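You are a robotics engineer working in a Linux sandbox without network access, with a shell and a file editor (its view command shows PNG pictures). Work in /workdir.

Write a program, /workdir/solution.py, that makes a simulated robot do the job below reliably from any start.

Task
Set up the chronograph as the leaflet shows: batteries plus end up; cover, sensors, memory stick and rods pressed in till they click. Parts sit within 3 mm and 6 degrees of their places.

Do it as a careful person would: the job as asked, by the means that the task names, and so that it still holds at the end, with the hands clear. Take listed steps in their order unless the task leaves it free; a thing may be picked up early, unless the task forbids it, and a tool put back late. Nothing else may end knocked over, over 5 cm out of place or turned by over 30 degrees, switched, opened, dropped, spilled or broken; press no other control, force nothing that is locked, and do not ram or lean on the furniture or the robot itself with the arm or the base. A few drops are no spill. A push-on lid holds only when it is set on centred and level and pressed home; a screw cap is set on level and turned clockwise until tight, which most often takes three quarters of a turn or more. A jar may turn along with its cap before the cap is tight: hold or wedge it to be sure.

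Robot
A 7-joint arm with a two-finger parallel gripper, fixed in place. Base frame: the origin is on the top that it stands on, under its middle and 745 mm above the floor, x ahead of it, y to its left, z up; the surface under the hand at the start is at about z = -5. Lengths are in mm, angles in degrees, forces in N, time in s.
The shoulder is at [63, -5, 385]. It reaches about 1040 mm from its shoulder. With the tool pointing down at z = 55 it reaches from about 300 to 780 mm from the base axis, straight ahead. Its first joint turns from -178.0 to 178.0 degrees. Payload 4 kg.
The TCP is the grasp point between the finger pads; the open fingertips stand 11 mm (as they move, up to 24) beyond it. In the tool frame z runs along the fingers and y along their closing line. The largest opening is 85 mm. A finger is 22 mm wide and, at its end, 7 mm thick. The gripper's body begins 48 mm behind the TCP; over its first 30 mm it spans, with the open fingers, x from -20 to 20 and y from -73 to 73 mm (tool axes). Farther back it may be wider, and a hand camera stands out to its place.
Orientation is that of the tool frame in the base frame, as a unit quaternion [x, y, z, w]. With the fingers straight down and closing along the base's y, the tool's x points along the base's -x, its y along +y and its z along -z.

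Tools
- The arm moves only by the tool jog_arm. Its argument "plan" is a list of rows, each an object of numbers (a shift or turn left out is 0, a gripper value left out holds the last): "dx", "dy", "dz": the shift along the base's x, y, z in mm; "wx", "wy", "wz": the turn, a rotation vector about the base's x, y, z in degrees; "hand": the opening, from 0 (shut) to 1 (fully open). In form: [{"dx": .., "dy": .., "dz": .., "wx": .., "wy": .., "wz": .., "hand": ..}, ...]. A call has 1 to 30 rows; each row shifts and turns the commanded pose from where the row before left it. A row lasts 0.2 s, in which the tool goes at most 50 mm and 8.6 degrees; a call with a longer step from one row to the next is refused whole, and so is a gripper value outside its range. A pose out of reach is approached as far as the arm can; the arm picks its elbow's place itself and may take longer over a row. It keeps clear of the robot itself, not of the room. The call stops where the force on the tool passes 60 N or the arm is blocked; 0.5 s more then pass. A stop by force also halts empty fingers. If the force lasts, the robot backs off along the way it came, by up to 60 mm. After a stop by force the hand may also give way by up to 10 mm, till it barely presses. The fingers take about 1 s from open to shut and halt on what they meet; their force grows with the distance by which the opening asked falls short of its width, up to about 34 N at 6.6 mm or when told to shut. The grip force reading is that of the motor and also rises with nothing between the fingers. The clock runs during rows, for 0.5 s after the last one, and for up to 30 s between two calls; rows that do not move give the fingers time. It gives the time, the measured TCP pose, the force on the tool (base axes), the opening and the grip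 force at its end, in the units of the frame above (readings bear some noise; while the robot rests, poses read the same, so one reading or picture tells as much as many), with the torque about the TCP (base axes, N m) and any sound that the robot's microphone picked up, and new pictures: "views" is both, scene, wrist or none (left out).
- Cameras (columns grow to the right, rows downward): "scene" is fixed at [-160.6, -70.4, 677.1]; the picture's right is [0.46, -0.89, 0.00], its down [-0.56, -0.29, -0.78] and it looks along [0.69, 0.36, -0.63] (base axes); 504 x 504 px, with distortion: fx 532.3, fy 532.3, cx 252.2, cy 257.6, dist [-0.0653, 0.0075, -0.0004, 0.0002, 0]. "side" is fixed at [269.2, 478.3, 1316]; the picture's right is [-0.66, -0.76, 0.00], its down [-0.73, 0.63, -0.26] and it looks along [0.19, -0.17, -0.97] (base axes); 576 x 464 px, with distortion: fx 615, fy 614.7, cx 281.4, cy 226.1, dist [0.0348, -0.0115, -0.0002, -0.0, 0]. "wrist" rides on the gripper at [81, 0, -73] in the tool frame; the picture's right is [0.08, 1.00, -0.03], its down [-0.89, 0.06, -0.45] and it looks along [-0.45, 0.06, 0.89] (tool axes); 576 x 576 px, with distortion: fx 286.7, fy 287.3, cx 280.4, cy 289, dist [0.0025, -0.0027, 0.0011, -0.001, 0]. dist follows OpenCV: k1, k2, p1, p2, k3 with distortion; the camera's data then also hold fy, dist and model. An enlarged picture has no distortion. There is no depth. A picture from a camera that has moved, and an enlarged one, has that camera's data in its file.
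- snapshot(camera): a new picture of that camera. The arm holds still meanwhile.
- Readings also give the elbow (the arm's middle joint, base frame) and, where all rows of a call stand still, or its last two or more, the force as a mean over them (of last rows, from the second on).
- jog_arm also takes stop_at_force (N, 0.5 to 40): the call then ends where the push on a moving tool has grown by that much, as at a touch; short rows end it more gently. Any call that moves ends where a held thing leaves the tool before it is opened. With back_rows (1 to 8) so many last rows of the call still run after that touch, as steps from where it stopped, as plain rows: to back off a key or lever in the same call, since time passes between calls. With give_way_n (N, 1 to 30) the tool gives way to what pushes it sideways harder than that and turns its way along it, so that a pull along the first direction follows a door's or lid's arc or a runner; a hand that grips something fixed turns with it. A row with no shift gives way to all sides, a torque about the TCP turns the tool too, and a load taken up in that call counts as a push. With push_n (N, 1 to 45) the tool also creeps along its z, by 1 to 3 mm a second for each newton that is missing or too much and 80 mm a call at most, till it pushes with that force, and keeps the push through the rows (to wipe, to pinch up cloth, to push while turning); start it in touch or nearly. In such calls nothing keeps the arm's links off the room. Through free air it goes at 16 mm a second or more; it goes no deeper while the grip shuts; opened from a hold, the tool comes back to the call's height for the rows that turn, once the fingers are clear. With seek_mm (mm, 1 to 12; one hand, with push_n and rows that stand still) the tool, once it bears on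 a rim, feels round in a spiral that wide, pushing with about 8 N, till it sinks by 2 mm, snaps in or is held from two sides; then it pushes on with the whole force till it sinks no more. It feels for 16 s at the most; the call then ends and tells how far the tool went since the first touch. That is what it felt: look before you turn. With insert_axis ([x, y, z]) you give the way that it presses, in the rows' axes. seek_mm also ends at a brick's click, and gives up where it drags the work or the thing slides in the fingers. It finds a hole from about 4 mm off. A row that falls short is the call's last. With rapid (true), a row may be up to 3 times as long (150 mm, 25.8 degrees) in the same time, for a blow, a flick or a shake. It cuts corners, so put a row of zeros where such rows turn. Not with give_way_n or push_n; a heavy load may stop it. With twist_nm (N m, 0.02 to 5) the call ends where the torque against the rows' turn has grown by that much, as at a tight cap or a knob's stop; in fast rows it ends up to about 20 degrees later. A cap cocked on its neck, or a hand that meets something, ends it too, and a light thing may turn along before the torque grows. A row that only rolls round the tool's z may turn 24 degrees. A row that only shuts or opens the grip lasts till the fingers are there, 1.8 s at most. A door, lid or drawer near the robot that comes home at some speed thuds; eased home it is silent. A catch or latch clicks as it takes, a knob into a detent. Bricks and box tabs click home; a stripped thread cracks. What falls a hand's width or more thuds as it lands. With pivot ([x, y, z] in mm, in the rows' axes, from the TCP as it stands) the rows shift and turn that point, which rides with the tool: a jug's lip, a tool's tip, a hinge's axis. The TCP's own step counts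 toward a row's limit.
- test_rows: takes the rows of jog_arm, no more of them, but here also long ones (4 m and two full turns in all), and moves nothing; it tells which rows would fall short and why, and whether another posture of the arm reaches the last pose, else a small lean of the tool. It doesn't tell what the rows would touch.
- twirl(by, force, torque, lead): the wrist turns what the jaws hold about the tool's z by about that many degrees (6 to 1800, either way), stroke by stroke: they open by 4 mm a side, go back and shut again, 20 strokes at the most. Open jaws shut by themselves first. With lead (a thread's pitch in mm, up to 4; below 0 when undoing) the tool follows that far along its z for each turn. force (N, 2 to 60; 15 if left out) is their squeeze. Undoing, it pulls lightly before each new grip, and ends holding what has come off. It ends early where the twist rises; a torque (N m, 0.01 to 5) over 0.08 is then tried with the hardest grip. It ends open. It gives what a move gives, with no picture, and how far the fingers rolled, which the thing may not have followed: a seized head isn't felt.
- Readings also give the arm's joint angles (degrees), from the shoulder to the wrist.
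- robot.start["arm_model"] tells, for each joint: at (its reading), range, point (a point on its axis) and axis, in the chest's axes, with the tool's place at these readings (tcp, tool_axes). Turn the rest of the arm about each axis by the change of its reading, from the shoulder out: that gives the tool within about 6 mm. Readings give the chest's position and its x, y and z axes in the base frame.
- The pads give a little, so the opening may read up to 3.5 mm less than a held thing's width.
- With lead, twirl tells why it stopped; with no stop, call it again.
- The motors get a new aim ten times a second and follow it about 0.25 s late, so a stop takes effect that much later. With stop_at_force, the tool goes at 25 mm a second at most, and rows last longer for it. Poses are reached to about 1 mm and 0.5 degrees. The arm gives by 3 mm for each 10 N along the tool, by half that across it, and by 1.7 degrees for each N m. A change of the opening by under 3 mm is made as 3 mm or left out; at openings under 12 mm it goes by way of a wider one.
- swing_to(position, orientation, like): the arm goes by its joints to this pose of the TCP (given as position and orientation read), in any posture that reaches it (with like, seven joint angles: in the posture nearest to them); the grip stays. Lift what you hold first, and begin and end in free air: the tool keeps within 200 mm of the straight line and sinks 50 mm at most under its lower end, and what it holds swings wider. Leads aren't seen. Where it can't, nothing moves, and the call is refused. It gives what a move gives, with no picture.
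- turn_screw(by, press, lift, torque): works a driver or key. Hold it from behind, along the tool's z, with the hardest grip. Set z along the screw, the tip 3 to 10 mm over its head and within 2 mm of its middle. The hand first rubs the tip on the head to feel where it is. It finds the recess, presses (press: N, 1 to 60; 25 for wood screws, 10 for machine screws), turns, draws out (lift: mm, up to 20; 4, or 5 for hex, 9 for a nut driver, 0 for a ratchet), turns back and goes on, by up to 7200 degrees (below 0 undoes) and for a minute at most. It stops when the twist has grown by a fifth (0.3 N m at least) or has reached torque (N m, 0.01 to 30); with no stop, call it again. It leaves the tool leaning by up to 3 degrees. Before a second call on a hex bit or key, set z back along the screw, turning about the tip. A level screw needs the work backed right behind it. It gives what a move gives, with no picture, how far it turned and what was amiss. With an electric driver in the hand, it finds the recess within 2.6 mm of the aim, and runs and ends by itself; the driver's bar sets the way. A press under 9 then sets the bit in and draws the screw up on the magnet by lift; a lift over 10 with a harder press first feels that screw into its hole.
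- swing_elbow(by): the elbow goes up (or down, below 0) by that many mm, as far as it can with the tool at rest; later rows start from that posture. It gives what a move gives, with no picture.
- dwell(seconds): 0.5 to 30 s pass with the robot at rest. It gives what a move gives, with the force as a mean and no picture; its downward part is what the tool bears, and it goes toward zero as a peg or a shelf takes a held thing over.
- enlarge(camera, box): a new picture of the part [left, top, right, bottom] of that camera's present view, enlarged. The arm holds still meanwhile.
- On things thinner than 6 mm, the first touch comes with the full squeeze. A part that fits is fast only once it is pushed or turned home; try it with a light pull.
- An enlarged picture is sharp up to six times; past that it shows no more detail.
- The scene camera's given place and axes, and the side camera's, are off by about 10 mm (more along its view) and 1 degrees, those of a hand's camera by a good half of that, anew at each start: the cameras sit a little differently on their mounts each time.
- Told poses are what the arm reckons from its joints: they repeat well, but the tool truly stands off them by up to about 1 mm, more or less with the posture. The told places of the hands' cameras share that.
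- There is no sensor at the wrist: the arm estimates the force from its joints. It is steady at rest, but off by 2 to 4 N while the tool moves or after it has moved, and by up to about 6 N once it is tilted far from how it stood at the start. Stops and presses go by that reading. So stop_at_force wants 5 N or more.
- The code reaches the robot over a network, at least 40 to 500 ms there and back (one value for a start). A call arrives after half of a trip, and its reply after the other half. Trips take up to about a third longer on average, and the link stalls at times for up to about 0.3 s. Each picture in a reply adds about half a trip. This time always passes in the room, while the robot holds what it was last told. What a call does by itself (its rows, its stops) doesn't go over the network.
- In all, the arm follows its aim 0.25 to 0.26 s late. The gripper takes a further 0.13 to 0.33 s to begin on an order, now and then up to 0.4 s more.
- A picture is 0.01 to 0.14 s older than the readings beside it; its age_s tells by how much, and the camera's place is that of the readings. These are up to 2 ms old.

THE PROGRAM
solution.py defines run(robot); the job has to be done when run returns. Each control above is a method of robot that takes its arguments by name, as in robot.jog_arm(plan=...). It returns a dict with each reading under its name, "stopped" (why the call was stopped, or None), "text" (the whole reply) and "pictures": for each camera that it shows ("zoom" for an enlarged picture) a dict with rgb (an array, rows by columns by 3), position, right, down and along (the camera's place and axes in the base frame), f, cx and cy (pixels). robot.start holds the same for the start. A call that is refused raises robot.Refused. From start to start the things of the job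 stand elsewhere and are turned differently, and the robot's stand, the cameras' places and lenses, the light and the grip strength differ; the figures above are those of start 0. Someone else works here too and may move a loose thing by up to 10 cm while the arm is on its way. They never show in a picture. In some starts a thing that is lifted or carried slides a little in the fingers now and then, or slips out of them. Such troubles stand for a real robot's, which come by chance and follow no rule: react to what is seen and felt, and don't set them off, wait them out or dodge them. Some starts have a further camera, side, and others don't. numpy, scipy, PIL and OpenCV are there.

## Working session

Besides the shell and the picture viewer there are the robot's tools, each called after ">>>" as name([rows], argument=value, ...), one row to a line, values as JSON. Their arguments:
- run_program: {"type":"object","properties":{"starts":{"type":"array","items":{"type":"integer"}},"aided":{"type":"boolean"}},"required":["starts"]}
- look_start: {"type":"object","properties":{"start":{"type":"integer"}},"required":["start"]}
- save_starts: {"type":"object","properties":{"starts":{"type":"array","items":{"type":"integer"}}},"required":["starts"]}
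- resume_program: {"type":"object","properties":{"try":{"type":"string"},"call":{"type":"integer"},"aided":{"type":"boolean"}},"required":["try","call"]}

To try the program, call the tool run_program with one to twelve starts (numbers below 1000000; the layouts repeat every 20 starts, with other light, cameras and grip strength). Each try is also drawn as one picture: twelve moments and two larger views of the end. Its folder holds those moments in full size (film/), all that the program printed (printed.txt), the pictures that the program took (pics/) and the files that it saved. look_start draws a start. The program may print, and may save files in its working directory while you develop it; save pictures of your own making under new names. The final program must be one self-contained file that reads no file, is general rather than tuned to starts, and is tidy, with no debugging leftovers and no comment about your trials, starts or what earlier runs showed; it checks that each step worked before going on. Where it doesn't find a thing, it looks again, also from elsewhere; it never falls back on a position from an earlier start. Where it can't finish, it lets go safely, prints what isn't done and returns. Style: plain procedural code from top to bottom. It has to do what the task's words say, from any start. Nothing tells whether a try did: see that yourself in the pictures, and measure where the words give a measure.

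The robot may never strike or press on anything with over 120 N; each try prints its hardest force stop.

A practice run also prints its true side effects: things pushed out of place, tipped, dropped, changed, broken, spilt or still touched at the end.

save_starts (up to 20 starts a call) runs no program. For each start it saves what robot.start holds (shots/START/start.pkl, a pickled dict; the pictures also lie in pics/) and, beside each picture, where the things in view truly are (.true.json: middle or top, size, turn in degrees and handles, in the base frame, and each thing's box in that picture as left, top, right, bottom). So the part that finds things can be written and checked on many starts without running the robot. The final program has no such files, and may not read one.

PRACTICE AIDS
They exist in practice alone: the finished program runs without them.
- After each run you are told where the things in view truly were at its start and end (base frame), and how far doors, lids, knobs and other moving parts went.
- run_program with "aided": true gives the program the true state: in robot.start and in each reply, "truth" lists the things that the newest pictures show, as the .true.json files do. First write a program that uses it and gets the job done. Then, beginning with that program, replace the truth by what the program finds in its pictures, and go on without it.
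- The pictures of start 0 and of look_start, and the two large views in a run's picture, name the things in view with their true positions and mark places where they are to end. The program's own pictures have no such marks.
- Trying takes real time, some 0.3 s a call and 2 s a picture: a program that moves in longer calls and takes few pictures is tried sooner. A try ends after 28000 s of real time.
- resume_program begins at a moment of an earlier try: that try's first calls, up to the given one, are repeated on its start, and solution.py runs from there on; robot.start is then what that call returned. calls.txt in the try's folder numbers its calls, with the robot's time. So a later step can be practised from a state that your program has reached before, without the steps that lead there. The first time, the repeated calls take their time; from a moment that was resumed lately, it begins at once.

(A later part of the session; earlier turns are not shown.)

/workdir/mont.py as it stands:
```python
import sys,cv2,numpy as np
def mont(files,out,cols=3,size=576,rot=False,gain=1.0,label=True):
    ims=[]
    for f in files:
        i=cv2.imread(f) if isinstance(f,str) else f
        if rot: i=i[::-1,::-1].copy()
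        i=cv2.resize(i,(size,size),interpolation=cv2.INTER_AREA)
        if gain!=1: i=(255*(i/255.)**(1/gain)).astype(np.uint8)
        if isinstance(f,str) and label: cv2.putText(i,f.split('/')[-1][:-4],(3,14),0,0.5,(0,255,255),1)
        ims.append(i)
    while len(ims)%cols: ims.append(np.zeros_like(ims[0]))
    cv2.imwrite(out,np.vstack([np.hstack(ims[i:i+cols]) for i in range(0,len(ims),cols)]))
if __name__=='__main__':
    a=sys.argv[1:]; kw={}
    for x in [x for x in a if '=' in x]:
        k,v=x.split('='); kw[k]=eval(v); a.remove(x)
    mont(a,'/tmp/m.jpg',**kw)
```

```bash
cd /workdir && cat src/e_work.py src/f_job.py
```

```text
# ---------------------------------------------------------------- choosing a grip

def alike(kind):
    """The turns that leave a part looking the same."""
    return turn("z", np.arange(0, 360, 15 if kind in ROUND else 180))


def seat_pose(kind, seat):
    place = np.array([*seat, STEPS[kind]["foot"] - 18 + SIZE[kind][2] / 2]) * job["scale"]
    return job["base"]["pose"] @ shift(*place)


def way_in(kind, mark):
    """How far above its seat a part is when its foot is level with the rim, or with what it passes over."""
    return (STEPS[kind][mark] - STEPS[kind]["foot"]) * job["scale"]


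def taking_ways(part, tools):
    lifted = shift(z=part["depth"] + 8) @ tools
    return np.stack([tools @ shift(z=-65), tools, lifted, lifted @ shift(z=-40)], axis=1)


def setting_ways(tools, height):
    above = shift(z=height + 12) @ tools
    return np.stack([above @ shift(z=-35), above, tools, tools @ shift(z=-60)], axis=1)


def resting_frame(part):
    """The turn of a part's frame that puts z on the face that is up now."""
    frames = alike(part["kind"])[:, None] @ np.array([shift(), turn("y", 90), turn("x", 90), turn("x", 180)])
    return max(frames.reshape(-1, 4, 4), key=lambda frame: round((part["pose"] @ frame)[2, 2], 6))


def righting_frames(part):
    """The turns of a part's frame that put z on a face to bring up next: its top if one grip can, else an end."""
    up = resting_frame(part)[:3, 2]
    if up[2] < -0.7 or abs(up[1]) > 0.7 and size_of(part["kind"])[0] > 70:
        return turn("y", np.array([90, -90]))
    return [shift()]


def grips(part, frame, rough):
    """The grips from the z side of a frame on a part, as arrays: cost, the tool's pose, the part's width and the
    opening to come with. Rough grips are for tight places: they are shallow, off the middle or askew."""
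    kind, pose = part["kind"], part["pose"] @ frame
    size, ends_up = np.abs(size_of(kind) @ frame[:3, :3]), frame[2, 2] > 0.9
    if kind in ROUND:
        size = np.where(np.abs(frame[2, :3]) > 0.9, size_of(kind)[2], size_of(kind)[0])
    sides = np.arange(0, 360, 15 if kind in ROUND and ends_up and not rough else 90)
    if rough:
        side, tilt, end, skew, lean, play = grid(sides, range(-40, 51, 10), (0, -1, 1), range(-42, 43, 14),
                                                 range(-24, 25, 12), (6,))
    else:
        side, tilt, end, skew, lean, play = grid(sides, range(-55, 56, 5), (0,) if kind in ROUND else (0, -1, 1),
                                                 (0,), (0,), (12, 6))
    width, long = np.where(side % 180 == 90, size[:2, None], size[1::-1, None])
    end = end * np.maximum(rough * np.minimum(long / 2 - 18, 35), 7)
    hold = STEPS[kind]["hold"] * job["scale"] if ends_up else 0
    if rough:
        hold = size[2] - (13 if kind in ROUND else 10) - width / 2 * abs(sin(lean))
    inset = np.minimum(7.0, (size[2] - hold) / 2)
    height = hold + inset * cos(tilt) + (3 if rough else 11) * abs(sin(tilt)) - size[2] / 2
    standing = pose[2, 2] > 0.8
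    if not rough and not standing:  # the pads' lowest corner reaches down beside the lying part
        end = np.sign((pose @ turn("z", side))[:, 2, 0]) * (np.maximum(1.2 - long / 2, long / 2 - 20) + 11 * cos(tilt))
        height, inset = size[2] / 6 - 11 * abs(sin(tilt)), 0
    spot = pose @ turn("z", side) @ shift(end, 0, height)
    tools = spot @ turn("z", skew) @ turn("x", lean) @ downward(0, tilt)
    opening = (width + 22 * abs(sin(skew))) / cos(skew) + 20 * abs(sin(lean)) + play
    lowest = (tools[:, 2, 3] + inset * tools[:, 2, 2] - 11 * abs(tools[:, 2, 0])
              - (opening / 2 + 7) * abs(tools[:, 2, 1]))
    too_low = np.maximum(0, foot(kind, part["pose"]) + 1.6 - lowest)
    tools = tools @ shift(z=inset - fingertip(np.minimum(width, 85)) + too_low / np.minimum(tools[:, 2, 2], -0.5))
    slant = np.maximum(abs(tilt), np.degrees(np.arcsin(np.minimum(abs(tools[:, 2, 0]), 1))))
    cost = slant / 15 + (slant / 25) ** 2 + np.sqrt(abs(end)) / 3 + (skew / 16) ** 2 + (lean / 10) ** 2 + 18 / play
    usable = ((abs(spot[:, 2, 1]) < (0.14 if kind in ROUND else 0.7)) & (tools[:, 2, 2] < -0.5)
              & (opening < 85) & ((lean == 0) | (too_low < 3)) & (standing * tilt > -41)
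              & ((kind != "stick") | (width < 25)) & ((kind != "rod") | (skew == 0)))
    return [values[usable] for values in (cost, tools, width, np.ceil(opening))]


def takings(part, frame, rough, margin=0.8, without=()):
    """The grips, their costs raised by those of the ways to them, and the joints to begin each with."""
    costs, tools, widths, openings = grips(part, frame, rough)
    joints = np.zeros((len(costs), 7))
    for opening in np.unique(openings):
        these = openings == opening
        ways = taking_ways(part, tools[these])
        cost, joints[these] = way_costs(ways, hand_balls(opening), [part, *without], margin)
        costs[these] += cost
    return costs, tools, widths, openings, joints


def can_take(part, without=()):
    """Whether the hand has room for a good grip on a part, were those things away."""
    return any(np.isfinite(takings(part, frame, False, 0.8, without)[0]).any() for frame in righting_frames(part))


def hindrance(part):
    """The loose part that has to go before the hand has room at a part, if there is one."""
    others = [other for other in known() if is_loose(other) and other is not part]
    others.sort(key=lambda other: length(gap(part["pose"], other["pose"])[:2]))
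    for count, last in enumerate([None] + others[:5]):
        if can_take(part, others[:count]):
            return last if last and can_take(last) else None
    return None


def can_stand(kind, frame, grip, width):
    """Whether the hand stays off the table when it stands a part there with that frame's z up."""
    balls = hand_balls(width + 9)
    return (apply(frame.T @ grip, balls[:, :3])[:, 2] - balls[:, 3]).min() > foot(kind, frame.T)


def plans(part, seat):
    """Ways to take a part, the best first. Those that don't let it go straight to its seat count as dear."""
    kind, found, upright = part["kind"], [], part["pose"][2, 2] > 0.99
    for margin, rough in [(margin, rough) for margin in (0.8, -3) for rough in (False, True)[:1 + (not part["on"])]]:
        if any(plan["cost"] < 18 or margin < 0 or not upright for plan in found):
            break
        for frame in [resting_frame(part)] if rough else righting_frames(part):
            costs, tools, widths, openings, joints = takings(part, frame, rough, margin)
            eyes = (tools @ shift(z=-65) @ job["mount"])[:, :3, 3]
            costs += sum(~unhidden(eyes, corner[None], part) for corner in apply(part["pose"], corners(kind) / 2.5))
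            setting, direct = {}, frame[2, 2] > 0.9 and not rough
            for i in np.argsort(costs):
                if not costs[i] < min([plan["cost"] for plan in found] + [np.inf]) + 1.5:
                    break
                grip = np.linalg.inv(part["pose"]) @ tools[i]
                key = tuple(np.round(grip[2] if kind in ROUND else grip.ravel(), 2))
                if key not in setting and direct:
                    ways = setting_ways(seat_pose(kind, seat) @ alike(kind) @ grip, way_in(kind, "over"))
                    setting[key] = way_costs(ways, hand_balls(widths[i] + 9), [part])[0].min()
                detour = 15 if rough or can_stand(kind, frame, grip, widths[i]) else 30
                found.append({"cost": costs[i] + min(setting.get(key, detour), detour), "tool": tools[i],
                              "joints": joints[i], "width": widths[i], "opening": openings[i], "rough": rough,
                              "direct": direct, "frames": [frame, resting_frame(part)]})
    return sorted(found, key=lambda plan: plan["cost"])


def free_spots(part, frame):
    """Poses of a part on the table, that frame's z up, within easy reach and with room all round; and what it
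    would cost to right the part from each."""
    out, azimuth = grid(np.arange(290, 701, 15), np.arange(-100, 101, 2))
    spots = np.c_[SHOULDER[0] + out * cos(azimuth), out * sin(azimuth), 0 * out + job["table"]]
    rest, room = shift(z=-foot(part["kind"], frame.T)) @ frame.T, 150 - 2 * outside(spots)
    for other in known():
        flat = shift(*other["pose"][:3, 3]) @ turn("z", bearing(other["pose"][:, 0]))
        half = np.abs(flat[:3, :3].T @ other["pose"][:3, :3]) @ size_of(other["kind"]) / 2
        beyond = (np.abs(apply(np.linalg.inv(flat), spots)) - half)[:, :2]
        room = np.minimum(room, length(np.maximum(beyond, 0)))
    room -= length(apply(rest, corners(part["kind"]))[:, :2]).max()
    cost = np.maximum(0, 50 - room) / 8 + np.abs(out - 480) / 150 + length(spots - part["pose"][:3, 3]) / 300
    best = []
    for index in np.argsort(cost + outside(spots) / 10):
        if room[index] > 6 and len(best) < 4 and all(length(spots[index] - spot) > 40 for spot in best):
            best.append(spots[index])
    poses = np.array([shift(*spot) @ turn("z", angle) @ rest for spot in best for angle in range(0, 360, 30)])
    later = np.zeros(len(poses))
    for index, pose in enumerate(poses if frame[2, 2] < 0.9 else ()):
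        laid = dict(part, pose=pose, depth=0.0)
        later[index] = min(takings(laid, one, False)[0].min(initial=30) for one in righting_frames(laid))
    return poses, later


# ---------------------------------------------------------------- checking on things

def close_look(part, pose, span, slack=(8, 8, 0, 0, 0, 8)):
    """The merit and the pose of a part near a pose, in a picture from where the hand is."""
    top = 25 if part["kind"] == "rod" else 0
    point = apply(scaled(part["kind"], pose), [0, 0, top])[0]
    picture = zoom(point, length(size_of(part["kind"])) / 2 - top + span)
    merit, seen = examine(picture, part, [pose], span, slack)
    #D log('close_look', part['kind'], round(merit, 2), gap(pose, seen))
    return merit, seen


def still_there(thing):
    """Whether a look from above, or a second one, shows a thing about where it was. Notes its pose."""
    pictures = []
    for _ in range(2):
        pictures += look_at(thing["pose"][:3, 3], length(size_of(thing["kind"])) / 2 + 35, pictures)
        for picture in pictures[-1:]:
            merit, pose = examine(picture, thing, [thing["pose"]], 5 if thing["on"] else 15)
            #D log('   merit', round(merit, 2), gap(thing['pose'], pose))
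            if merit > (FAIR if thing["on"] else SURE):
                put(thing, pose)
                return True
    return False


def find_again(thing, guess=None):
    """Looks for a thing that may have been moved, or have fallen to a guessed pose. Tells whether it was found."""
    is_part, guess = thing["kind"] in STEPS, thing["pose"] if guess is None else guess
    #D log('!! find_again', thing['kind'])
    if thing["on"] and not find_again(thing["on"]):
        return False
    if (thing["on"] or not is_part) and still_there(thing):
        return True
    thing.update(lost=True, on=None, depth=0.0)
    return is_part and pin_down(thing, guess) or search_about(guess[:3, 3], thing)


def check_in_hand(unsure=False):
    """Measures how the part lies in the fingers, in which it may have slid or tipped."""
    part, believed = job["held"], job["in hand"]
    kind, size, pads = part["kind"], size_of(part["kind"]), shift(z=fingertip(job["opening"]) - 10)
    picture = zoom((job["tool"] @ believed)[:3, 3], length(size) / 2 + 8)
    to_camera = np.linalg.inv(camera(picture)) @ job["tool"]
    down, play, tip = (-believed[:3, 2], 0.4, 4) if kind == "rod" else (-job["tool"][2, :3], 4, 10)

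    def lie(x, guess):
        """x: a shift, a turn about the pads, a slide downward, and an error of the camera in judging distance."""
        return shift(*x[6] * down) @ pads @ nudge(x) @ np.linalg.inv(pads) @ guess

    def fit_from(guess, slack):
        def views(x):
            return [to_camera @ scaled(kind, lie(x, guess)) @ stretch(1 + x[7])]

        x, share, count = fit([picture], part, views, slack, (4, 3, 2, 1.2, 0.8))
        #D DBG['x'] = x
        return share * min(1.0, count / 10), lie(x, guess)

    def change(pose):
        return length(apply(pose, corners(kind)) - apply(believed, corners(kind))).max()

    share, seen = fit_from(believed, (0.3, 0.3, 0.3, 0.3, 0.7, 1, 4, 0.015))
    #D log('   first', round(share, 2), DBG['x'] * [1, 1, 1, 1, 1, 1, 1, 100])
    if unsure or share < 0.6:
        guesses = [lie((1.5 * play * ahead, 0, 0, 0, 1.4 * tip * tipped, 0, sunk), believed)
                   for sunk, ahead, tipped in grid((-5, 0, 6, 12), (0, -1, 1), (0, -1, 1)).T]
        fits = [(share, seen)] + [fit_from(guess, (play, 1, play, 2, tip, 4, 3, 0.004)) for guess in guesses]
        share, seen = max(fits, key=lambda one: one[0] - 0.012 * change(one[1]))
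    #D log('in_hand', kind, round(share, 2), gap(believed, seen), round(change(seen), 1))
    if share > 0.5 and (kind not in ROUND or change(seen) > 1.8):
        job["in hand"] = seen


def check_base(seat):
    """Measures the base anew from where the hand is, most finely at a seat. Tells whether it shows there."""
    base = job["base"]
    spot = apply(scaled("base", base["pose"]), [*seat, 18])[0]
    pictures = [zoom(base["pose"][:3, 3], 170), zoom(spot, 60)]
    pose, share = refine(pictures, base, base["pose"], (3, 3, 0, 0, 0, 1))
    #D log('base', round(share, 2), gap(base['pose'], pose))
    if share > 0.4:
        put(base, refine(pictures[1:], base, pose, (0.5, 0.5, 0, 0, 0, 0), (1, 0.6))[0])
    return share > 0.4


# ---------------------------------------------------------------- taking a part

def creep(pose, way, distances):
    """Nears a pose from the given side in ever shorter steps. Tells whether nothing was in the way."""
    for distance in distances:
        goal = shift(*distance * np.asarray(way)) @ pose
        step = 5 if length(gap(job["tool"], goal)[:3]) > 20 else 2
        if not glide(goal, step, rest=2, stop_at_force=12):
            return False
    return True


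def grasp(part, plan, tool):
    """Goes down to a part, grips it and lifts it. Tells whether it is in the hand."""
    if creep(tool, -tool[:3, 2], (22, 6, 0)):
        #D log('creep err', gap(tool, job['tool']))
        set_opening(0)
        if plan["width"] - 3.5 < job["opening"] < (plan["opening"] - 2 if plan["rough"] else plan["width"] + 2):
            centred = shift(y=-(np.linalg.inv(job["tool"]) @ tool)[1, 3]) @ np.linalg.inv(job["tool"]) @ part["pose"]
            job.update({"held": part, "in hand": centred, "plan": plan})
            glide(shift(z=part["depth"] + 8) @ job["tool"], 5, stop_at_force=35)
            glide(job["tool"] @ shift(z=-40), 10)
            return True
    #D log('!! grasp failed', job['opening'], plan['width'])
    set_opening(plan["opening"])
    glide(tool @ shift(z=-65), 10)
    return False


def fetch(part, seat):
    """Takes a part up, in a grip that suits its seat. Tells whether that worked."""
    for attempt in range(5):
        options = plans(part, seat)
        #D log('== fetch', part['kind'], seat, [round(p['cost'], 1) for p in options[:3]])
        for plan in options[attempt // 2:][:5] or options:
            set_opening(plan["opening"])
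            if travel(plan["tool"] @ shift(z=-65), plan["joints"]):
                merit, pose = close_look(part, part["pose"], 7)
                seen = merit > (FAIR if part["on"] or attempt else SURE)
                grip = np.linalg.inv(part["pose"]) @ plan["tool"]
                part["pose"] = pose if seen else part["pose"]
                tool = part["pose"] @ grip
                cost, _ = way_costs(taking_ways(part, tool[None]), hand_balls(job["opening"]), [part], margin=-4)
                if (seen or attempt) and np.isfinite(cost[0]) and grasp(part, plan, tool):
                    return True
                break
        if not find_again(part):
            return False
    return False


# ---------------------------------------------------------------- setting a part down

def carry_over(goals, height, extra=0.0):
    """Carries the held part to above the handiest of some poses; gives that one's index, or None."""
    ways = setting_ways(goals @ np.linalg.inv(job["in hand"]), height)
    for margin in (0.8, -1.5):
        cost, joints = way_costs(ways, hand_balls(job["opening"] + 9), [job["held"]], margin)
        index = first_reached(ways[:, 0], cost + extra, joints)
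        if index is not None and not dropped():
            return index
    return None


def lower(tool):
    """Lowers the hand toward a pose, and a little past it, till it touches."""
    glide(shift(z=-8) @ tool, 1.5, rest=0, stop_at_force=7)
    #D log('touch', gap(tool, job['tool']))


def above(tool):
    """How much higher than in that pose the hand is."""
    return job["tool"][2, 3] - tool[2, 3]


def ease_off(idle):
    """Rises till the hand hardly presses; idle is the force that it read in free air."""
    for _ in range(4):
        push = job["force"][2] - idle[2]
        if push > 4:
            glide(shift(z=push / STIFFNESS) @ job["tool"], 4)


def let_go():
    """Opens the fingers a little and backs away from the part."""
    part = job["held"]
    part.update(pose=job["tool"] @ job["in hand"], on=None, depth=0.0)
    set_opening(job["opening"] + 9)
    job["held"] = None
    glide(job["tool"] @ shift(z=-60), 10)


def insert(part, goal):
    """Brings the held part down into its seat, feeling for it if need be. Tells whether it went in."""
    kind, tool, clicks = part["kind"], goal @ np.linalg.inv(job["in hand"]), job["clicks"]
    rim, over, still = way_in(kind, "rim"), way_in(kind, "over"), [np.zeros(6)] * 6

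    def halted(low, high):
        """Whether the part stands that high over its seat, still held and not clicked in."""
        return low < above(tool) < high and job["clicks"] == clicks and not dropped()

    if creep(tool, (0, 0, 1), (over + 12, over + 6, over + 2)) and not dropped():
        #D log('creep err', gap(shift(z=over + 2) @ tool, job['tool']), 'rim', round(rim, 1))
        idle, at_rim = job["force"], (max(rim - 4, 3), rim + 7)
        lower(tool)
        if halted(*at_rim):
            ease_off(idle)
            lower(tool)
        if halted(*at_rim):
            ease_off(idle)
            jog(still, push_n=12, seek_mm=2.5, insert_axis=[0, 0, -1])
            #D log('seek', gap(tool, job['tool']))
        if halted(2, max(rim - 2.5, 5)):
            jog(still, push_n=15, insert_axis=[0, 0, -1])
            #D log('push', gap(tool, job['tool']))
        entered = halted(-5, np.clip(rim - 2.5, 5, 10)) or job["clicks"] > clicks
        ease_off(idle)
        if entered and not dropped():
            return True
    #D log('!! insert failed')
    glide(shift(z=over + 12 - above(tool)) @ job["tool"], 4)
    glide(job["tool"] @ shift(z=-35), 10)
    return False


def set_in(part, seat):
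    """Carries the held part to its seat, sets it in and lets go. Tells whether that worked."""
    kind, base = part["kind"], job["base"]
    for attempt in range(4):
        index = carry_over(seat_pose(kind, seat) @ alike(kind), way_in(kind, "over"))
        if index is None:
            return False
        check_in_hand(unsure=attempt > 0)
        if not check_base(seat):
            if not find_again(base):
                return False
            continue
        goal = seat_pose(kind, seat) @ alike(kind)[index]
        if insert(part, goal):
            let_go()
            part.update(pose=goal, on=base, depth=way_in(kind, "over"))
            return True
    return False


def below_hand():
    """The pose of the held part, were it straight below on what lies there."""
    pose = job["tool"] @ job["in hand"]
    return shift(z=level_at(pose[:3, 3]) - foot(job["held"]["kind"], pose)) @ pose


def set_down(pose):
    """Lowers the held part toward a pose till it touches, and lets go."""
    tool = pose @ np.linalg.inv(job["in hand"])
    if creep(tool, (0, 0, 1), (12,)):
        idle = job["force"]
        lower(tool)
        ease_off(idle)
    let_go()


def put_aside(part):
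    """Sets the held part on a free spot of the table, righted if the grip allows. Tells whether that worked."""
    for frame in job["plan"]["frames"]:
        spots, later = free_spots(part, frame)
        #D log('!! put_aside', len(spots), frame[:3, 2], later.min(initial=99))
        index = carry_over(spots, 0, later) if len(spots) else None
        if index is not None:
            if not job["plan"]["rough"]:
                check_in_hand()
            set_down(spots[index])
            part["pose"] = spots[index]
            return True
    return False


# ---------------------------------------------------------------- making a part fast

def touch(point, thing):
    """Sets the shut fingers on a thing from above. Gives the tool's pose that would have them at that point,
    or None if there is no way to it, and the force that was read in free air."""
    heading, tilt = grid(bearing(job["tool"][:, 0]) + np.arange(0, 360, 30), (0, 12, -12, 24, -24))
    tools = shift(*point) @ downward(heading, tilt) @ shift(9 * np.sign(tilt), 0, -fingertip(0))
    ways = np.stack([shift(z=40) @ tools, shift(z=2) @ tools], axis=1)
    cost, joints = way_costs(ways, hand_balls(0), [thing])
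    set_opening(0)
    index = first_reached(ways[:, 0], cost + abs(tilt) / 6, joints)
    #D log('touch', thing['kind'], index is not None and tilt[index])
    if index is None:
        return None, None
    creep(tools[index], (0, 0, 1), (20, 14))
    idle = job["force"]
    lower(tools[index])
    return tools[index], idle


def press_home(part):
    """Presses on a part's top, harder and harder, till it clicks or, having no catch, is all the way down.
    Tells whether it went home."""
    catch, clicks, sunk = STEPS[part["kind"]]["clicks"], job["clicks"], np.zeros(6)
    tool, idle = touch(apply(part["pose"], [0, 0, size_of(part["kind"])[2] / 2])[0], part)
    if tool is None:
        return False
    touching = job["tool"]
    for _ in range(16):
        push, proud, drift = job["force"] - idle, above(tool), gap(touching, job["tool"])[:2]
        home = job["clicks"] > clicks if catch else abs(proud) < 2
        if home or proud < -3 or push[2] > (15 if not catch else 38 if proud > 3 else 44):
            break
        step = np.r_[(push[:2] / 3 - 2 * drift).clip(-5, 5), -5.5, 0, 0, 0] / STIFFNESS
        jog([step / 2] * 2 + [np.zeros(6)] * 2)
        sunk += step
    #D log('pressed', gap(tool, job['tool']), job['force'] - idle, home)
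    jog([-sunk / 5] * 5)
    glide(shift(z=50) @ tool, 10)
    return home


def sits_right(part):
    """Whether a picture shows the part in its seat."""
    pictures = []
    for _ in range(4):
        merit, pose = close_look(part, part["pose"], 3, (2, 2, 0, 0, 0, 3))
        off = gap(part["pose"], pose)
        if merit > FAIR and length(off[:3]) < 3 and length(off[3:]) < 6:
            return True
        pictures += look_at(part["pose"][:3, 3], 100, pictures)
    return False


# ---------------------------------------------------------------- the job

def bring(part, seat):
    """Gets a part into its seat, making room or taking it anew as often as need be. Tells whether that worked."""
    for _ in range(8):
        taken = is_loose(part) and not part["lost"] and hindrance(part) or part
        if not fetch(taken, seat):
            return False
        if taken is part and job["plan"]["direct"] and not dropped():
            check_in_hand()
            if set_in(part, seat):
                return True
        if not dropped() and not put_aside(taken) and not dropped():
            return False
        #D log('!! dropped' if dropped() else 'aside')
        guess = below_hand() if dropped() else taken["pose"]
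        job["held"] = None
        if not find_again(taken, guess):
            return False
    return False


def make_fast(part, clicks):
    """Presses a part home, unless it has clicked since clicks were counted. Tells whether it sits as it should."""
    home = job["clicks"] > clicks or press_home(part) or press_home(part)
    #D home or log('!! NOT HOME')
    return home and (STEPS[part["kind"]]["clicks"] or sits_right(part))


def mount(kind, seat):
    """Takes a loose part of that kind to a seat and makes it fast there. Tells whether that worked."""
    loose = [part for part in job["things"] if part["kind"] == kind and is_loose(part)]
    clicks = job["clicks"]
    for part in sorted(loose, key=lambda part: -abs(length(part["pose"][:2, 3] - SHOULDER[:2]) - 450)):
        for _ in range(3):
            if not bring(part, seat):
                break
            if make_fast(part, clicks):
                #D log('SEATED', kind)
                return True
            #D log('!! NOT SEATED', kind)
        if job["held"] or part["on"] is job["base"]:
            break
    return False


def begin(robot):
    job.clear()
    job.update({"robot": robot, "lens": robot.start["pictures"]["wrist"], "camera fix": np.eye(4),
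                "scale": 1.0, "leaflet scale": 1.0, "table": -5.0, "things": [], "ground": [np.zeros(2)],
                "area": np.zeros((1, 3)), "held": None, "clicks": 0, "pictures": 0, "slopes": {}})
    note(robot.start)
    job["mount"] = np.linalg.inv(job["tool"]) @ told_camera(job["lens"])
    glide(shift(z=90) @ job["tool"], 40)


def run(robot):
    begin(robot)
    missing = take_stock()
    #D log('STOCK', missing, job['scale'], job['table'], gap(np.eye(4), job['camera fix'])); [log('  ', t['kind'], t['pose'][:3, 3], round(bearing(t['pose'][:, 0]))) for t in job['things']]
    if missing:
        print(f"Nothing is done: the {missing} was not found.")
        return
    todo = [(kind, seat) for kind, step in STEPS.items()
            for seat in sorted(step["seats"], key=lambda seat: length(seat_pose(kind, seat)[:3, 3] - SHOULDER))]
    while todo and mount(*todo[0]):
        todo.pop(0)
    if job["held"] and not put_aside(job["held"]):
        set_down(below_hand())
    look_at(job["base"]["pose"][:3, 3], 200)  # this takes the hand well clear of the work
    print("Not done: " + ", ".join(kind for kind, _ in todo) if todo else "The chronograph is set up.")
```

```bash
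cd /workdir && cat dev/dbg.py && cat build.py && ls dev runs* 2>/dev/null | head -120; ls
```

```text
import pickle,sys,glob,os
sys.path.insert(0,'/workdir')
for f in sorted(glob.glob('/workdir/src/*.py')): exec(compile(open(f).read().replace('#D ',''),f,'exec'))
from mont import mont
np.set_printoptions(precision=2,suppress=True,linewidth=170)
NAMES={'chronograph base':'base','chronograph parts block':'block','chronograph leaflet':'leaflet','battery':'battery','battery cover':'cover','green sensor':'green sensor','red sensor':'red sensor','memory stick':'stick','screen rod':'rod','light screen':'screen'}
_N=[0]; DBG={}
def log(*a): DBG.get('v') and print(*a)
def prep(p):
    p=dict(p); _N[0]+=1; p['number']=_N[0]; job.setdefault('slopes',{}); p['told']=told_camera(p); p.setdefault('hand',[]); p['tone']=np.log(p['rgb'].astype(np.float32)+14); return p
def draw(pic,items,gain=1.5):
    im=(255*(pic['rgb'][:,:,::-1]/255.)**(1/gain)).astype(np.uint8).copy()
    for th,pose in items:
        e=seen_edges(pic,th,np.linalg.inv(camera(pic))@scaled(th['kind'],pose))
        for q in e['places']: cv2.circle(im,tuple((q*16).astype(int)),20,(255,0,255),-1,cv2.LINE_AA,4)
    return im
def load(r):
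    d=sorted(glob.glob(f'/workdir/runs/*{r}'))[-1]
    L=pickle.load(open(d+'/log.pkl','rb')); F=sorted(glob.glob(d+'/pics/*_zoom.png'),key=lambda f:int(os.path.basename(f).split('_')[0]))
    F=F[len(F)-len(L):] if len(F)>len(L) else F
    for p,f in zip(L,F): p['file']=f
    return {p['n']:p for p in L}
def use(p):
    p=dict(p); p['rgb']=cv2.imread(p['file'])[:,:,::-1].copy(); job.update(pickle.loads(pickle.dumps(p['state'])))
    p=prep(p); p['hand']=hand_boxes(); return p
def true_things(L):
    T={}
    for p in L.values():
        if p['tag'].startswith('survey'):
            for t in p['truth']:
                if t['name'] in NAMES: T[(t['name'],tuple(t['centre']))]=t
    out=[]
    for t in T.values():
        k=NAMES[t['name']]; pose=shift(*t['centre'])@turn('z',t['yaw'])
        if any(o['kind']==k and length(o['pose'][:3,3]-pose[:3,3])<5 for o in out): continue
        if k=='leaflet': pose=pose@shift(0,-19.5)@turn('x',60)
        out.append({'kind':k,'pose':pose,'t':t})
    return out
import sys,glob,re
src=''.join(open(f).read() for f in sorted(glob.glob('src/*.py')))
src=re.sub(r'(?m)^(\s*)#D ',r'\1',src) if sys.argv[1:] else re.sub(r'(?m)^ *#D .*\n','',src)
open('solution.py','w').write((src+''.join(open(f'dev/{a}.py').read() for a in sys.argv[1:])).rstrip()+'\n')
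compile(open('solution.py').read(),'solution.py','exec')
dev:
crop.py
dbg.py
drop.py
exp1.py
exp2.py
exp3.py
exp4.py
exp5.py
exp6.py
flip.py
geo1.py
geo2.py
geo3.py
geo4.py
geo5.py
hinder.py
hooks.py
kin.py
lay.py
layouts.pkl
lib0.py
move.py
moves.py
ov.py
pv.py
show.py
stock.py
t_base.py
t_cal.py
t_fall.py
t_find.py
t_find2.py
t_hand.py
t_ih.py
t_ih2.py
t_ih3.py
t_leaf.py
t_lie.py
t_map.py
t_mc.py
t_plan.py
t_ref.py
tru.py

runs:
002_start5
003_start0
004_start0
005_start15
005_start2
006_start0
007_start0
008_start0
009_start20
009_start21
009_start22
009_start23
009_start24
009_start25
009_start26
009_start27
009_start28
009_start29
010_start30
010_start31
010_start32
010_start33
010_start34
010_start35
010_start36
010_start37
010_start38
010_start39
011_start20
011_start21
012_start21
012_start22
012_start23
012_start24
013_start20
014_start23
015_start23
016_start23
017_start21
017_start23
017_start24
017_start25
018_start24
019_start26
019_start27
019_start28
019_start29
019_start30
019_start31
020_start32
020_start33
021_start32
021_start33
022_start34
022_start35
022_start36
022_start37
023_start40
023_start42
023_start58
023_start59
024_start41
024_start54
025_start52
025_start53
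026_start47
026_start48
026_start50
026_start57
027_start43
027_start46
027_start49
027_start56
028_start43
build.py
dev
lg.sh
mc.sh
mont.py
old
par.sh
pics
rep.py
runs
sd.sh
shots
sm.sh
solution.py
src
start0
tr.py
view.py
```

```bash
cd /workdir && cat dev/hooks.py dev/stock.py && cat runs/033_start67/printed.txt | cut -c1-260 | head -80; ls runs | tail -30; cat dev/pv.py
```

```text
# ======== development hooks
import pickle as _pk, time as _tm, re as _re
np.set_printoptions(precision=2,suppress=True,linewidth=170)
NAMES={'chronograph base':'base','chronograph parts block':'block','chronograph leaflet':'leaflet','battery':'battery','battery cover':'cover','green sensor':'green sensor','red sensor':'red sensor','memory stick':'stick','screen rod':'rod','light screen':'screen'}
DBG={'n':0,'pics':[],'f':None,'truth':None,'tag':''}
def log(*a):
    if DBG['f'] is None: DBG['f']=open('log.txt','w')
    print(_re.sub(r'np.float\d+\((.*?)\)',r'\1',' '.join(map(str,a))),file=DBG['f'],flush=True)
class _Spy:
    def __init__(s,r): s.r=r; s.start=r.start; s.Refused=r.Refused
    def __getattr__(s,name):
        def call(**kw):
            try: r=getattr(s.r,name)(**kw)
            except s.Refused as e:
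                log('   REFUSED',name,str(e)[:300],np.array(kw.get('like',0)),np.array(kw.get('position',0))); raise
            DBG['n']+=1
            if r.get('truth'): DBG['truth']=r['truth']
            if 'position' in r:
                std=('time_s','position','orientation','contact_force','mean force','torque','gripper_width','grasp_force','joint','elbow','chest')
                ex=[l[:200] for l in r['text'].split('\n') if not l.startswith(std)]
                ex=[_re.sub('; the commanded pose.*','',l).replace('the force on the tool changed by as much as was asked','touch') for l in ex]
                o={k:v for k,v in kw.items() if k not in('plan','position','orientation','like','insert_axis')}
                if 'plan' in kw: o['d']=[round(sum(x.get(k,0) for x in kw['plan']),1) for k in('dx','dy','dz')]
                log('  #%d %.0fs'%(DBG['n'],r['time_s']),name[:5],*[f'{k}={v}' for k,v in o.items()],'->',r['position'],'F',r['contact_force'],'w',r['gripper_width'],*(['q',np.round(r['joint angles']).astype(int)] if name=='swing_to' else []),*ex)
            return r
        return call
_take=take
def take(box):
    import inspect
    p=_take(box)
    tag='/'.join(f.function for f in inspect.stack(0)[1:4] if f.function not in('zoom','<listcomp>','w'))
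    d={k:v for k,v in p.items() if k not in('tone','slopes','rgb','hand')}
    d.update(n=DBG['n'],tag=tag,truth=DBG['truth'],state=_pk.loads(_pk.dumps({k:v for k,v in job.items() if k not in('robot','lens','slopes','slopes of')})))
    p['n']=DBG['n']
    DBG['pics'].append(d); log('  #%d pic'%DBG['n'],tag)
    return p
_run=run
def run(robot):
    t=_tm.time()
    try: _run(_Spy(robot))
    finally:
        _pk.dump(DBG['pics'],open('log.pkl','wb')); log('real',round(_tm.time()-t),'cpu',round(_tm.process_time()))

# ======== development: only take stock
def mount(kind,seat): return False
Not done: battery, battery, battery, cover, green sensor, red sensor, stick, rod, rod, rod, rod, screen, screen
023_start59
024_start41
024_start54
025_start52
025_start53
026_start47
026_start48
026_start50
026_start57
027_start43
027_start46
027_start49
027_start56
028_start43
029_start42
030_start43
030_start44
031_start43
031_start45
032_start60
032_start61
032_start62
032_start63
032_start64
032_start65
032_start66
032_start67
032_start68
032_start69
033_start67
# pictures of a clean run: RUN lo hi [film frames...]
import cv2,glob,os,numpy as np,json,sys
d=glob.glob('/workdir/runs/*'+sys.argv[1])[-1]+'/'
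en=[int(c[0]) for c in map(str.split,open(d+'calls.txt')) if len(c)>3 and c[3]=='enlarge']
F=sorted(glob.glob(d+'pics/*_zoom.png'),key=lambda f:int(os.path.basename(f).split('_')[0])); ims=[]
for k in sys.argv[4:]:
    f=sorted(glob.glob(d+'film/*'))[int(k)]; im=cv2.imread(f); h,w=im.shape[:2]; im=cv2.resize(im[int(.15*h):int(.65*h),w//2-h//4:w//2+h//4],(300,300)); cv2.putText(im,os.path.basename(f),(5,20),0,.6,(0,255,255),2); ims.append(im)
for n,f in [(n,f) for n,f in zip(en,F) if int(sys.argv[2])<=n<=int(sys.argv[3])][:12-len(ims)]:
    im=cv2.resize(cv2.imread(f),(300,300)); cv2.putText(im,str(n),(5,20),0,.6,(0,255,255),2); ims.append(im); print(n,np.round(json.load(open(f[:-3]+'json'))['position']),end='; ')
while len(ims)%4: ims.append(0*ims[0])
cv2.imwrite('/tmp/m.jpg',np.vstack([np.hstack(ims[i:i+4]) for i in range(0,len(ims),4)]))
```

```bash
cd /workdir && cat src/b_arm.py
```

```text
# ---------------------------------------------------------------- the arm's postures

def upper_arm(q):
    return shift(*SHOULDER) @ turn("z", q[..., 0]) @ turn("y", q[..., 1]) @ shift(0, -11.8, UPPER_ARM)


def forearm(q):
    return upper_arm(q) @ turn("z", -q[..., 2]) @ turn("y", q[..., 3]) @ shift(0, 12.8, FOREARM)


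def tool_at(q):
    return forearm(q) @ turn("z", -q[..., 4]) @ turn("y", q[..., 5]) @ turn("z", 180 - q[..., 6]) @ shift(z=HAND)


def postures(poses):
    """Joint angles (pose, elbow place, wrist side, joint) that reach the poses; NaN where none do."""
    wrist = (poses[:, :3, 3] - HAND * poses[:, :3, 2] - SHOULDER)[:, None]
    roll = np.radians([0, -15, 15, -30, 30, -45, 45, -65, 65])
    q = np.zeros((len(poses), len(roll), 7))
    a, b = 2 * UPPER_ARM * FOREARM, -23.6 * FOREARM * np.sin(roll)
    c = length(wrist) ** 2 - UPPER_ARM ** 2 - FOREARM ** 2 - 303.1 + 302.1 * np.cos(roll)
    with np.errstate(invalid="ignore"):
        bend = np.arctan2(b, a) + np.arccos(c / np.hypot(a, b))
        ahead = FOREARM * np.sin(bend) * np.cos(roll) - 12.8 * np.sin(roll)
        aside = FOREARM * np.sin(bend) * np.sin(roll) + 12.8 * np.cos(roll) - 11.8
        out = np.sqrt(length(wrist[..., :2]) ** 2 - aside ** 2)
    q[..., 0] = bearing(wrist) - np.degrees(np.arctan2(aside, out))
    q[..., 1] = np.degrees(np.arctan2(out, wrist[..., 2]) - np.arctan2(ahead, UPPER_ARM + FOREARM * np.cos(bend)))
    q[..., 2], q[..., 3] = -np.degrees(roll), np.degrees(bend)
    m = np.swapaxes(forearm(q)[..., :3, :3], -1, -2) @ (poses @ turn("z", 180))[:, None, :3, :3]
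    q[..., 4] = -bearing(m[..., 2])
    q[..., 5] = np.degrees(np.arccos(np.clip(m[..., 2, 2], -1, 1)))
    q[..., 6] = -np.degrees(np.arctan2(m[..., 2, 1], -m[..., 2, 0]))
    flipped = q * [1, 1, 1, 1, 1, -1, 1] + [0, 0, 0, 0, 180, 0, 180]
    return (np.stack([q, flipped], axis=2) + 180) % 360 - 180


def pole_gap(q):
    """How far the arm's links stay off the camera pole."""
    elbow, wrist = upper_arm(q)[..., :3, 3], forearm(q)[..., :3, 3]
    points = np.array([a + share * (elbow - a) for a in (SHOULDER, wrist) for share in (0, 0.25, 0.5, 0.75, 1)])
    return np.minimum(length(points[..., :2] - POLE).min(0) - 90, length(elbow - POLE_HEAD) - 112)


def awkwardness(q):
    """A cost that grows near the joints' ends, the pole and singular postures; infinite beyond them, and where
    the wrist is both twisted and bent backward."""
    margin, pole = np.minimum(q - JOINT_LOW, JOINT_HIGH - q), pole_gap(q)
    cost = ((np.maximum(0, 1 - margin / [20, 20, 20, 8, 20, 15, 20]) ** 2).sum(-1)
            + ((q / [400, 400, 70, 1000, 130, 300, 260]) ** 2).sum(-1) + 2 * np.maximum(0, 1 - pole / 30) ** 2
            + 3 * np.exp(-(q[..., 5] / 18) ** 2) * np.sin(np.radians(q[..., 4])) ** 2)
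    wrung = (q[..., 5] < 0) & (abs(q[..., 4]) > 80)
    return np.where((margin.min(-1) > 0) & (pole > 0) & ~wrung, cost, np.inf)


def best_postures(ways):
    """For ways (way, step, 4, 4): the cost of the best posture that follows each, and its joints at step 0."""
    first = last = postures(ways[:, 0])
    cost = awkwardness(first) + flips(first)
    for step in range(1, ways.shape[1]):
        q = postures(ways[:, step])
        q = np.where((length(q - last) < length(q[:, :, ::-1] - last))[..., None], q, q[:, :, ::-1])
        cost = np.maximum(cost, awkwardness(q) + np.nan_to_num(length(q - last) / 70) ** 2)
        last = q
    cost, each = cost.reshape(len(ways), -1), np.arange(len(ways))
    best = cost.argmin(1)
    return cost[each, best], first.reshape(len(ways), -1, 7)[each, best]


# ---------------------------------------------------------------- keeping clear

def fingertip(opening):
    """How far the fingertips stand beyond the TCP."""
    return 11 + 0.935 * (np.sqrt(57.1 ** 2 - (opening / 2 - 4.9) ** 2) - 43)


def hand_balls(opening):
    """Balls (x, y, z, radius) in the tool frame that fill the hand, its camera and the wrist."""
    half, tip = opening / 2, fingertip(opening)
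    side = [(x, half + 4, tip - back, 4.5) for x in (-7, 7) for back in (4, 12)]
    side += [(x, half + out, tip - back, radius) for x in (-6, 6)
             for out, back, radius in ((7, 22, 7.5), (7, 33, 7.5), (18, 48, 13))]
    side += [(0, 28 + 0.72 * half, tip - 66, 19), (0, 48 + 0.15 * half, -68, 16), (0, 22, -72, 22),
             (62, 25, -152, 26), (-43, 8, -92, 12), (-43, 8, -111, 12)]
    middle = [(0, 0, -68, 20), (0, 0, -112, 43), (0, 0, -150, 46), (0, 0, -195, 45), (0, 0, -245, 48),
              (0, 0, -305, 64), (84, 0, -80, 26), (58, 0, -108, 18)]
    return np.vstack([side, np.array(side) * [1, -1, 1, 1], middle])


def part_balls(kind):
    """Balls that fill a part, in its own frame."""
    size = size_of(kind)
    radius = size.min() / 2
    spread = [np.linspace(radius - s / 2, s / 2 - radius, int(np.ceil(s / max(2 * radius, 20)))) for s in size]
    middles = grid(*spread).T
    return np.c_[middles, np.full(len(middles), 1.2 * radius)]


def moving_balls():
    """The balls of the hand as it is, and of what it holds."""
    balls = [hand_balls(job["opening"])]
    if job["held"]:
        load = part_balls(job["held"]["kind"])
        balls.append(np.c_[apply(job["in hand"], load[:, :3]), load[:, 3]])
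    return np.vstack(balls)


def clearance(poses, balls, without=()):
    """For each pose: how far the balls stay off everything, and how far off what is easily upset."""
    points, radii = apply(poses, balls[:, :3]), balls[:, 3]
    firm = points[..., 2] - job["table"]
    walls = np.maximum(135 - outside(points), 550 - length(points[..., :2] - SHOULDER[:2]))
    touchy = np.minimum(walls, length(points[..., :2] - POLE) - 36)
    boxes = [(shift(*middle), np.array(size), 3) for middle, size in STAND]
    for thing in known():
        kind = thing["kind"]
        if kind == "leaflet":
            boxes.append((thing["pose"] @ shift(z=-100), size_of(kind) + [0, 0, 200], 6))
        elif not any(thing is other for other in without):
            boxes.append((thing["pose"], size_of(kind), 0 if kind in ("base", "block") else 1.5))
    for pose, size, pad in boxes:
        distance = off_box(points, pose, size) - pad
        if pad:
            touchy = np.minimum(touchy, distance)
        else:
            firm = np.minimum(firm, distance)
    return (np.minimum(firm, touchy) - radii).min(-1), (touchy - radii).min(-1)


def way_costs(ways, balls, without=(), margin=0.8):
    """The cost of each way (way, step, 4, 4) for the hand, and the joints to begin it with."""
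    cost, joints = best_postures(ways)
    fine = np.flatnonzero(np.isfinite(cost))
    if len(fine):
        steps = ways[fine]
        between = [share * steps[:, 1:] + (1 - share) * steps[:, :-1] for share in (0.25, 0.5, 0.75)]
        room, easy = clearance(np.concatenate([steps] + between, axis=1), balls, without)
        cost[fine] += np.where(room.min(1) > margin, 3 * np.maximum(0, 1 - easy.min(1) / 16) ** 2, np.inf)
    return cost, joints


# ---------------------------------------------------------------- moving

def note(reply):
    """Keeps the readings of a reply."""
    job["tool"] = shift(*reply["position"])
    job["tool"][:3, :3] = Rotation.from_quat(reply["orientation"]).as_matrix()
    job["joints"] = np.array(reply["joint angles"], float)
    job["force"] = np.array(reply["contact_force"], float)
    job["opening"] = float(np.clip(reply["gripper_width"], 0, 85))
    heard = " ".join(row for row in reply["text"].splitlines() if row.startswith("heard"))
    job["clicks"] += heard.count("snap") + heard.count("click") - heard.count("pop")
    return reply


def jog(steps, **options):
    plan = [dict(zip(("dx", "dy", "dz", "wx", "wy", "wz"), map(float, step))) for step in steps]
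    return note(job["robot"].jog_arm(plan=plan, **options))


def glide(pose, step=20.0, rest=1, **options):
    """Goes straight to a pose, step mm a row. Tells whether it got there unstopped."""
    way = gap(job["tool"], pose)
    count = min(30 - rest, int(max(length(way[:3]) / step, length(way[3:]) / 5)) + 1)
    return not jog([way / count] * count + [np.zeros(6)] * rest, **options)["stopped"]


def set_opening(opening):
    """Sets the fingers. A change too small for the gripper is made by way of a wider opening."""
    detour = [opening + 8] if opening > 0 and 0.8 < abs(opening - job["opening"]) < 3.5 else []
    for width in detour + [opening]:
        note(job["robot"].jog_arm(plan=[{"hand": float(np.clip(width / 85, 0, 1))}]))


def drawn_back(q, way):
    """The posture near q, well within reach, with the tool shifted that way."""
    pose = shift(*way) @ tool_at(q)
    wrist = pose[:3, 3] - HAND * pose[:3, 2] - SHOULDER
    farthest = np.sqrt(max((730 - length(way) / 10) ** 2 - wrist[2] ** 2, 1.0))
    pose[:2, 3] += unit(wrist[:2]) * np.clip(length(wrist[:2]), 260 + way[2] / 3, farthest) - wrist[:2]
    options = postures(pose[None]).reshape(-1, 7)
    costs = np.nan_to_num(length(options - q) / 30) + awkwardness(options)
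    return options[costs.argmin()] if np.isfinite(costs.min()) else q


def swings_clear(a, b, balls, ends, wanted):
    """Whether the hand has the wanted room on the swing from posture a to b; near the ends less will do."""
    q = np.linspace(a, b, int(np.abs(b - a).max() / 2) + 8)
    poses = tool_at(q)
    need = np.min([room + wanted / 180 * length(poses[:, :3, 3] - place) for place, room in ends], axis=0)
    return (np.all(clearance(poses, balls)[0] > np.minimum(need, wanted))
            and pole_gap(q).min() > min(0, pole_gap(a) - 1))


def swing(q, pose):
    """Swings to a posture, in pieces that each keep near a straight line and tip what is held only a little."""
    poses = tool_at(np.linspace(job["joints"], q, 21))
    places, ups = poses[:, :3, 3], poses[:, 2, :3]
    bulge, sag = length(places - np.linspace(places[0], places[-1], 21)), places[[0, -1], 2].min() - places[:, 2]
    if bulge.max() > 130 or sag.max() > 30 or job["held"] and length(ups - ups[0]).max() > 0.45:
        half_way = (job["joints"] + q) / 2
        return swing(half_way, tool_at(half_way)) and swing(q, pose)
    note(job["robot"].swing_to(position=pose[:3, 3].tolist(), like=q.tolist(),
                               orientation=Rotation.from_matrix(pose[:3, :3]).as_quat().tolist()))
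    return length(gap(job["tool"], pose)) < 4 and not dropped()


def routes(start, goal):
    """Yields lists of postures by which the hand can swing from start to goal, the shortest first."""
    balls = moving_balls()
    ends = [(end[:3, 3], clearance(end, balls)[0] - 2) for end in (tool_at(start), tool_at(goal))]
    if swings_clear(start, goal, balls, ends, 22):
        yield []
    for wanted in (22, 8, 1):
        exits = []
        for q in (start, goal):
            sideways = ([0, 0], -3 * tool_at(q)[:2, 2], unit(SHOULDER[:2] - tool_at(q)[:2, 3]))
            stops = [drawn_back(q, by * unit(np.r_[side, 1])) for by in (40, 90, 150, 220, 300) for side in sideways]
            exits.append([[]] + [[stop] for stop in stops if swings_clear(q, stop, balls, ends, wanted)])
        for i, j in sorted(np.ndindex(len(exits[0]), len(exits[1])), key=sum):
            if swings_clear(*(exits[0][i] or [start]), *(exits[1][j] or [goal]), balls, ends, wanted):
                yield exits[0][i] + exits[1][j]


def take_route(pose, q):
    """Swings to a posture by a clear route, or by another where that is refused. Tells whether it got there."""
    for passed_over in (0, 4, 20):
        for stops in islice(routes(job["joints"], q), passed_over, passed_over + 1):
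            try:
                return all(swing(stop, tool_at(stop)) for stop in stops) and swing(q, pose)
            except job["robot"].Refused:
                break
        else:
            break
    #D log('!! no route', job['joints'], q)
    return False


def flips(q):
    """Whether a loaded wrist would, on the way to q, bend to its other side while it is twisted; it can't."""
    now = job["joints"]
    twist = now[4] + (q[..., 4] - now[4]) * abs(now[5]) / (abs(now[5]) + abs(q[..., 5]) + 1e-9)
    return (job["held"] is not None) & (q[..., 5] * now[5] < 0) & (abs(twist) > 40)


def untwisted(q):
    """Two postures on a clear way to q between which the wrist bends to its other side untwisted, if any."""
    now = job["joints"]
    arms = grid(range(-90, 91, 15), (15, 28), (0,), (85, 105, 125), (0,), (20,), (now[6], q[6])).T
    pairs = np.stack([arms * [1, 1, 1, 1, 1, np.sign(end[5]), 1] for end in (now, q)], axis=1)
    room = clearance(tool_at(pairs), moving_balls())[0].min(1)
    cost = length(pairs - [now, q]).sum(1) - 3 * np.minimum(room, 70)
    for first, second in pairs[room > 25][np.argsort(cost[room > 25])][:24]:
        if all(list(islice(routes(a, b), 1)) for a, b in ((now, first), (first, second), (second, q))):
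            return first, second
    return ()


def travel(pose, q):
    """Takes the hand, with what it holds, over everything to a pose. Tells whether it got there."""
    stops = untwisted(q) if flips(q) else ()
    return all(take_route(tool_at(stop), stop) for stop in stops) and take_route(pose, q)


def go_to_one(poses, extra=0.0):
    """Travels to the handiest of some poses in free air; extra is a further cost of each."""
    cost, joints = way_costs(poses[:, None], moving_balls(), margin=25)
    return first_reached(poses, cost + extra, joints) is not None


def first_reached(poses, cost, joints):
    """Tries the cheapest poses in turn, and gives the index of the one that the hand got to."""
    cost = cost + np.nan_to_num(np.abs(joints - job["joints"]).max(-1)) / 400
    for index in np.argsort(cost)[:6]:
        if np.isfinite(cost[index]) and not dropped() and travel(poses[index], joints[index]):
            return index
    return None


def dropped():
    """Whether the part that should be in the hand has left it."""
    return job["held"] is not None and job["opening"] < size_of(job["held"]["kind"]).min() - 3


def viewing(point, heading, tilt, distance):
    """Tool poses from which the camera looks at a point: straight, or past what the hand holds."""
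    poses = downward(heading, tilt)
    eye = poses @ job["mount"] @ turn("x", 25 if job["held"] else 0)
    poses[..., :3, 3] = point - eye[..., :3, 3] - np.asarray(distance)[..., None] * eye[..., :3, 2]
    return poses
```

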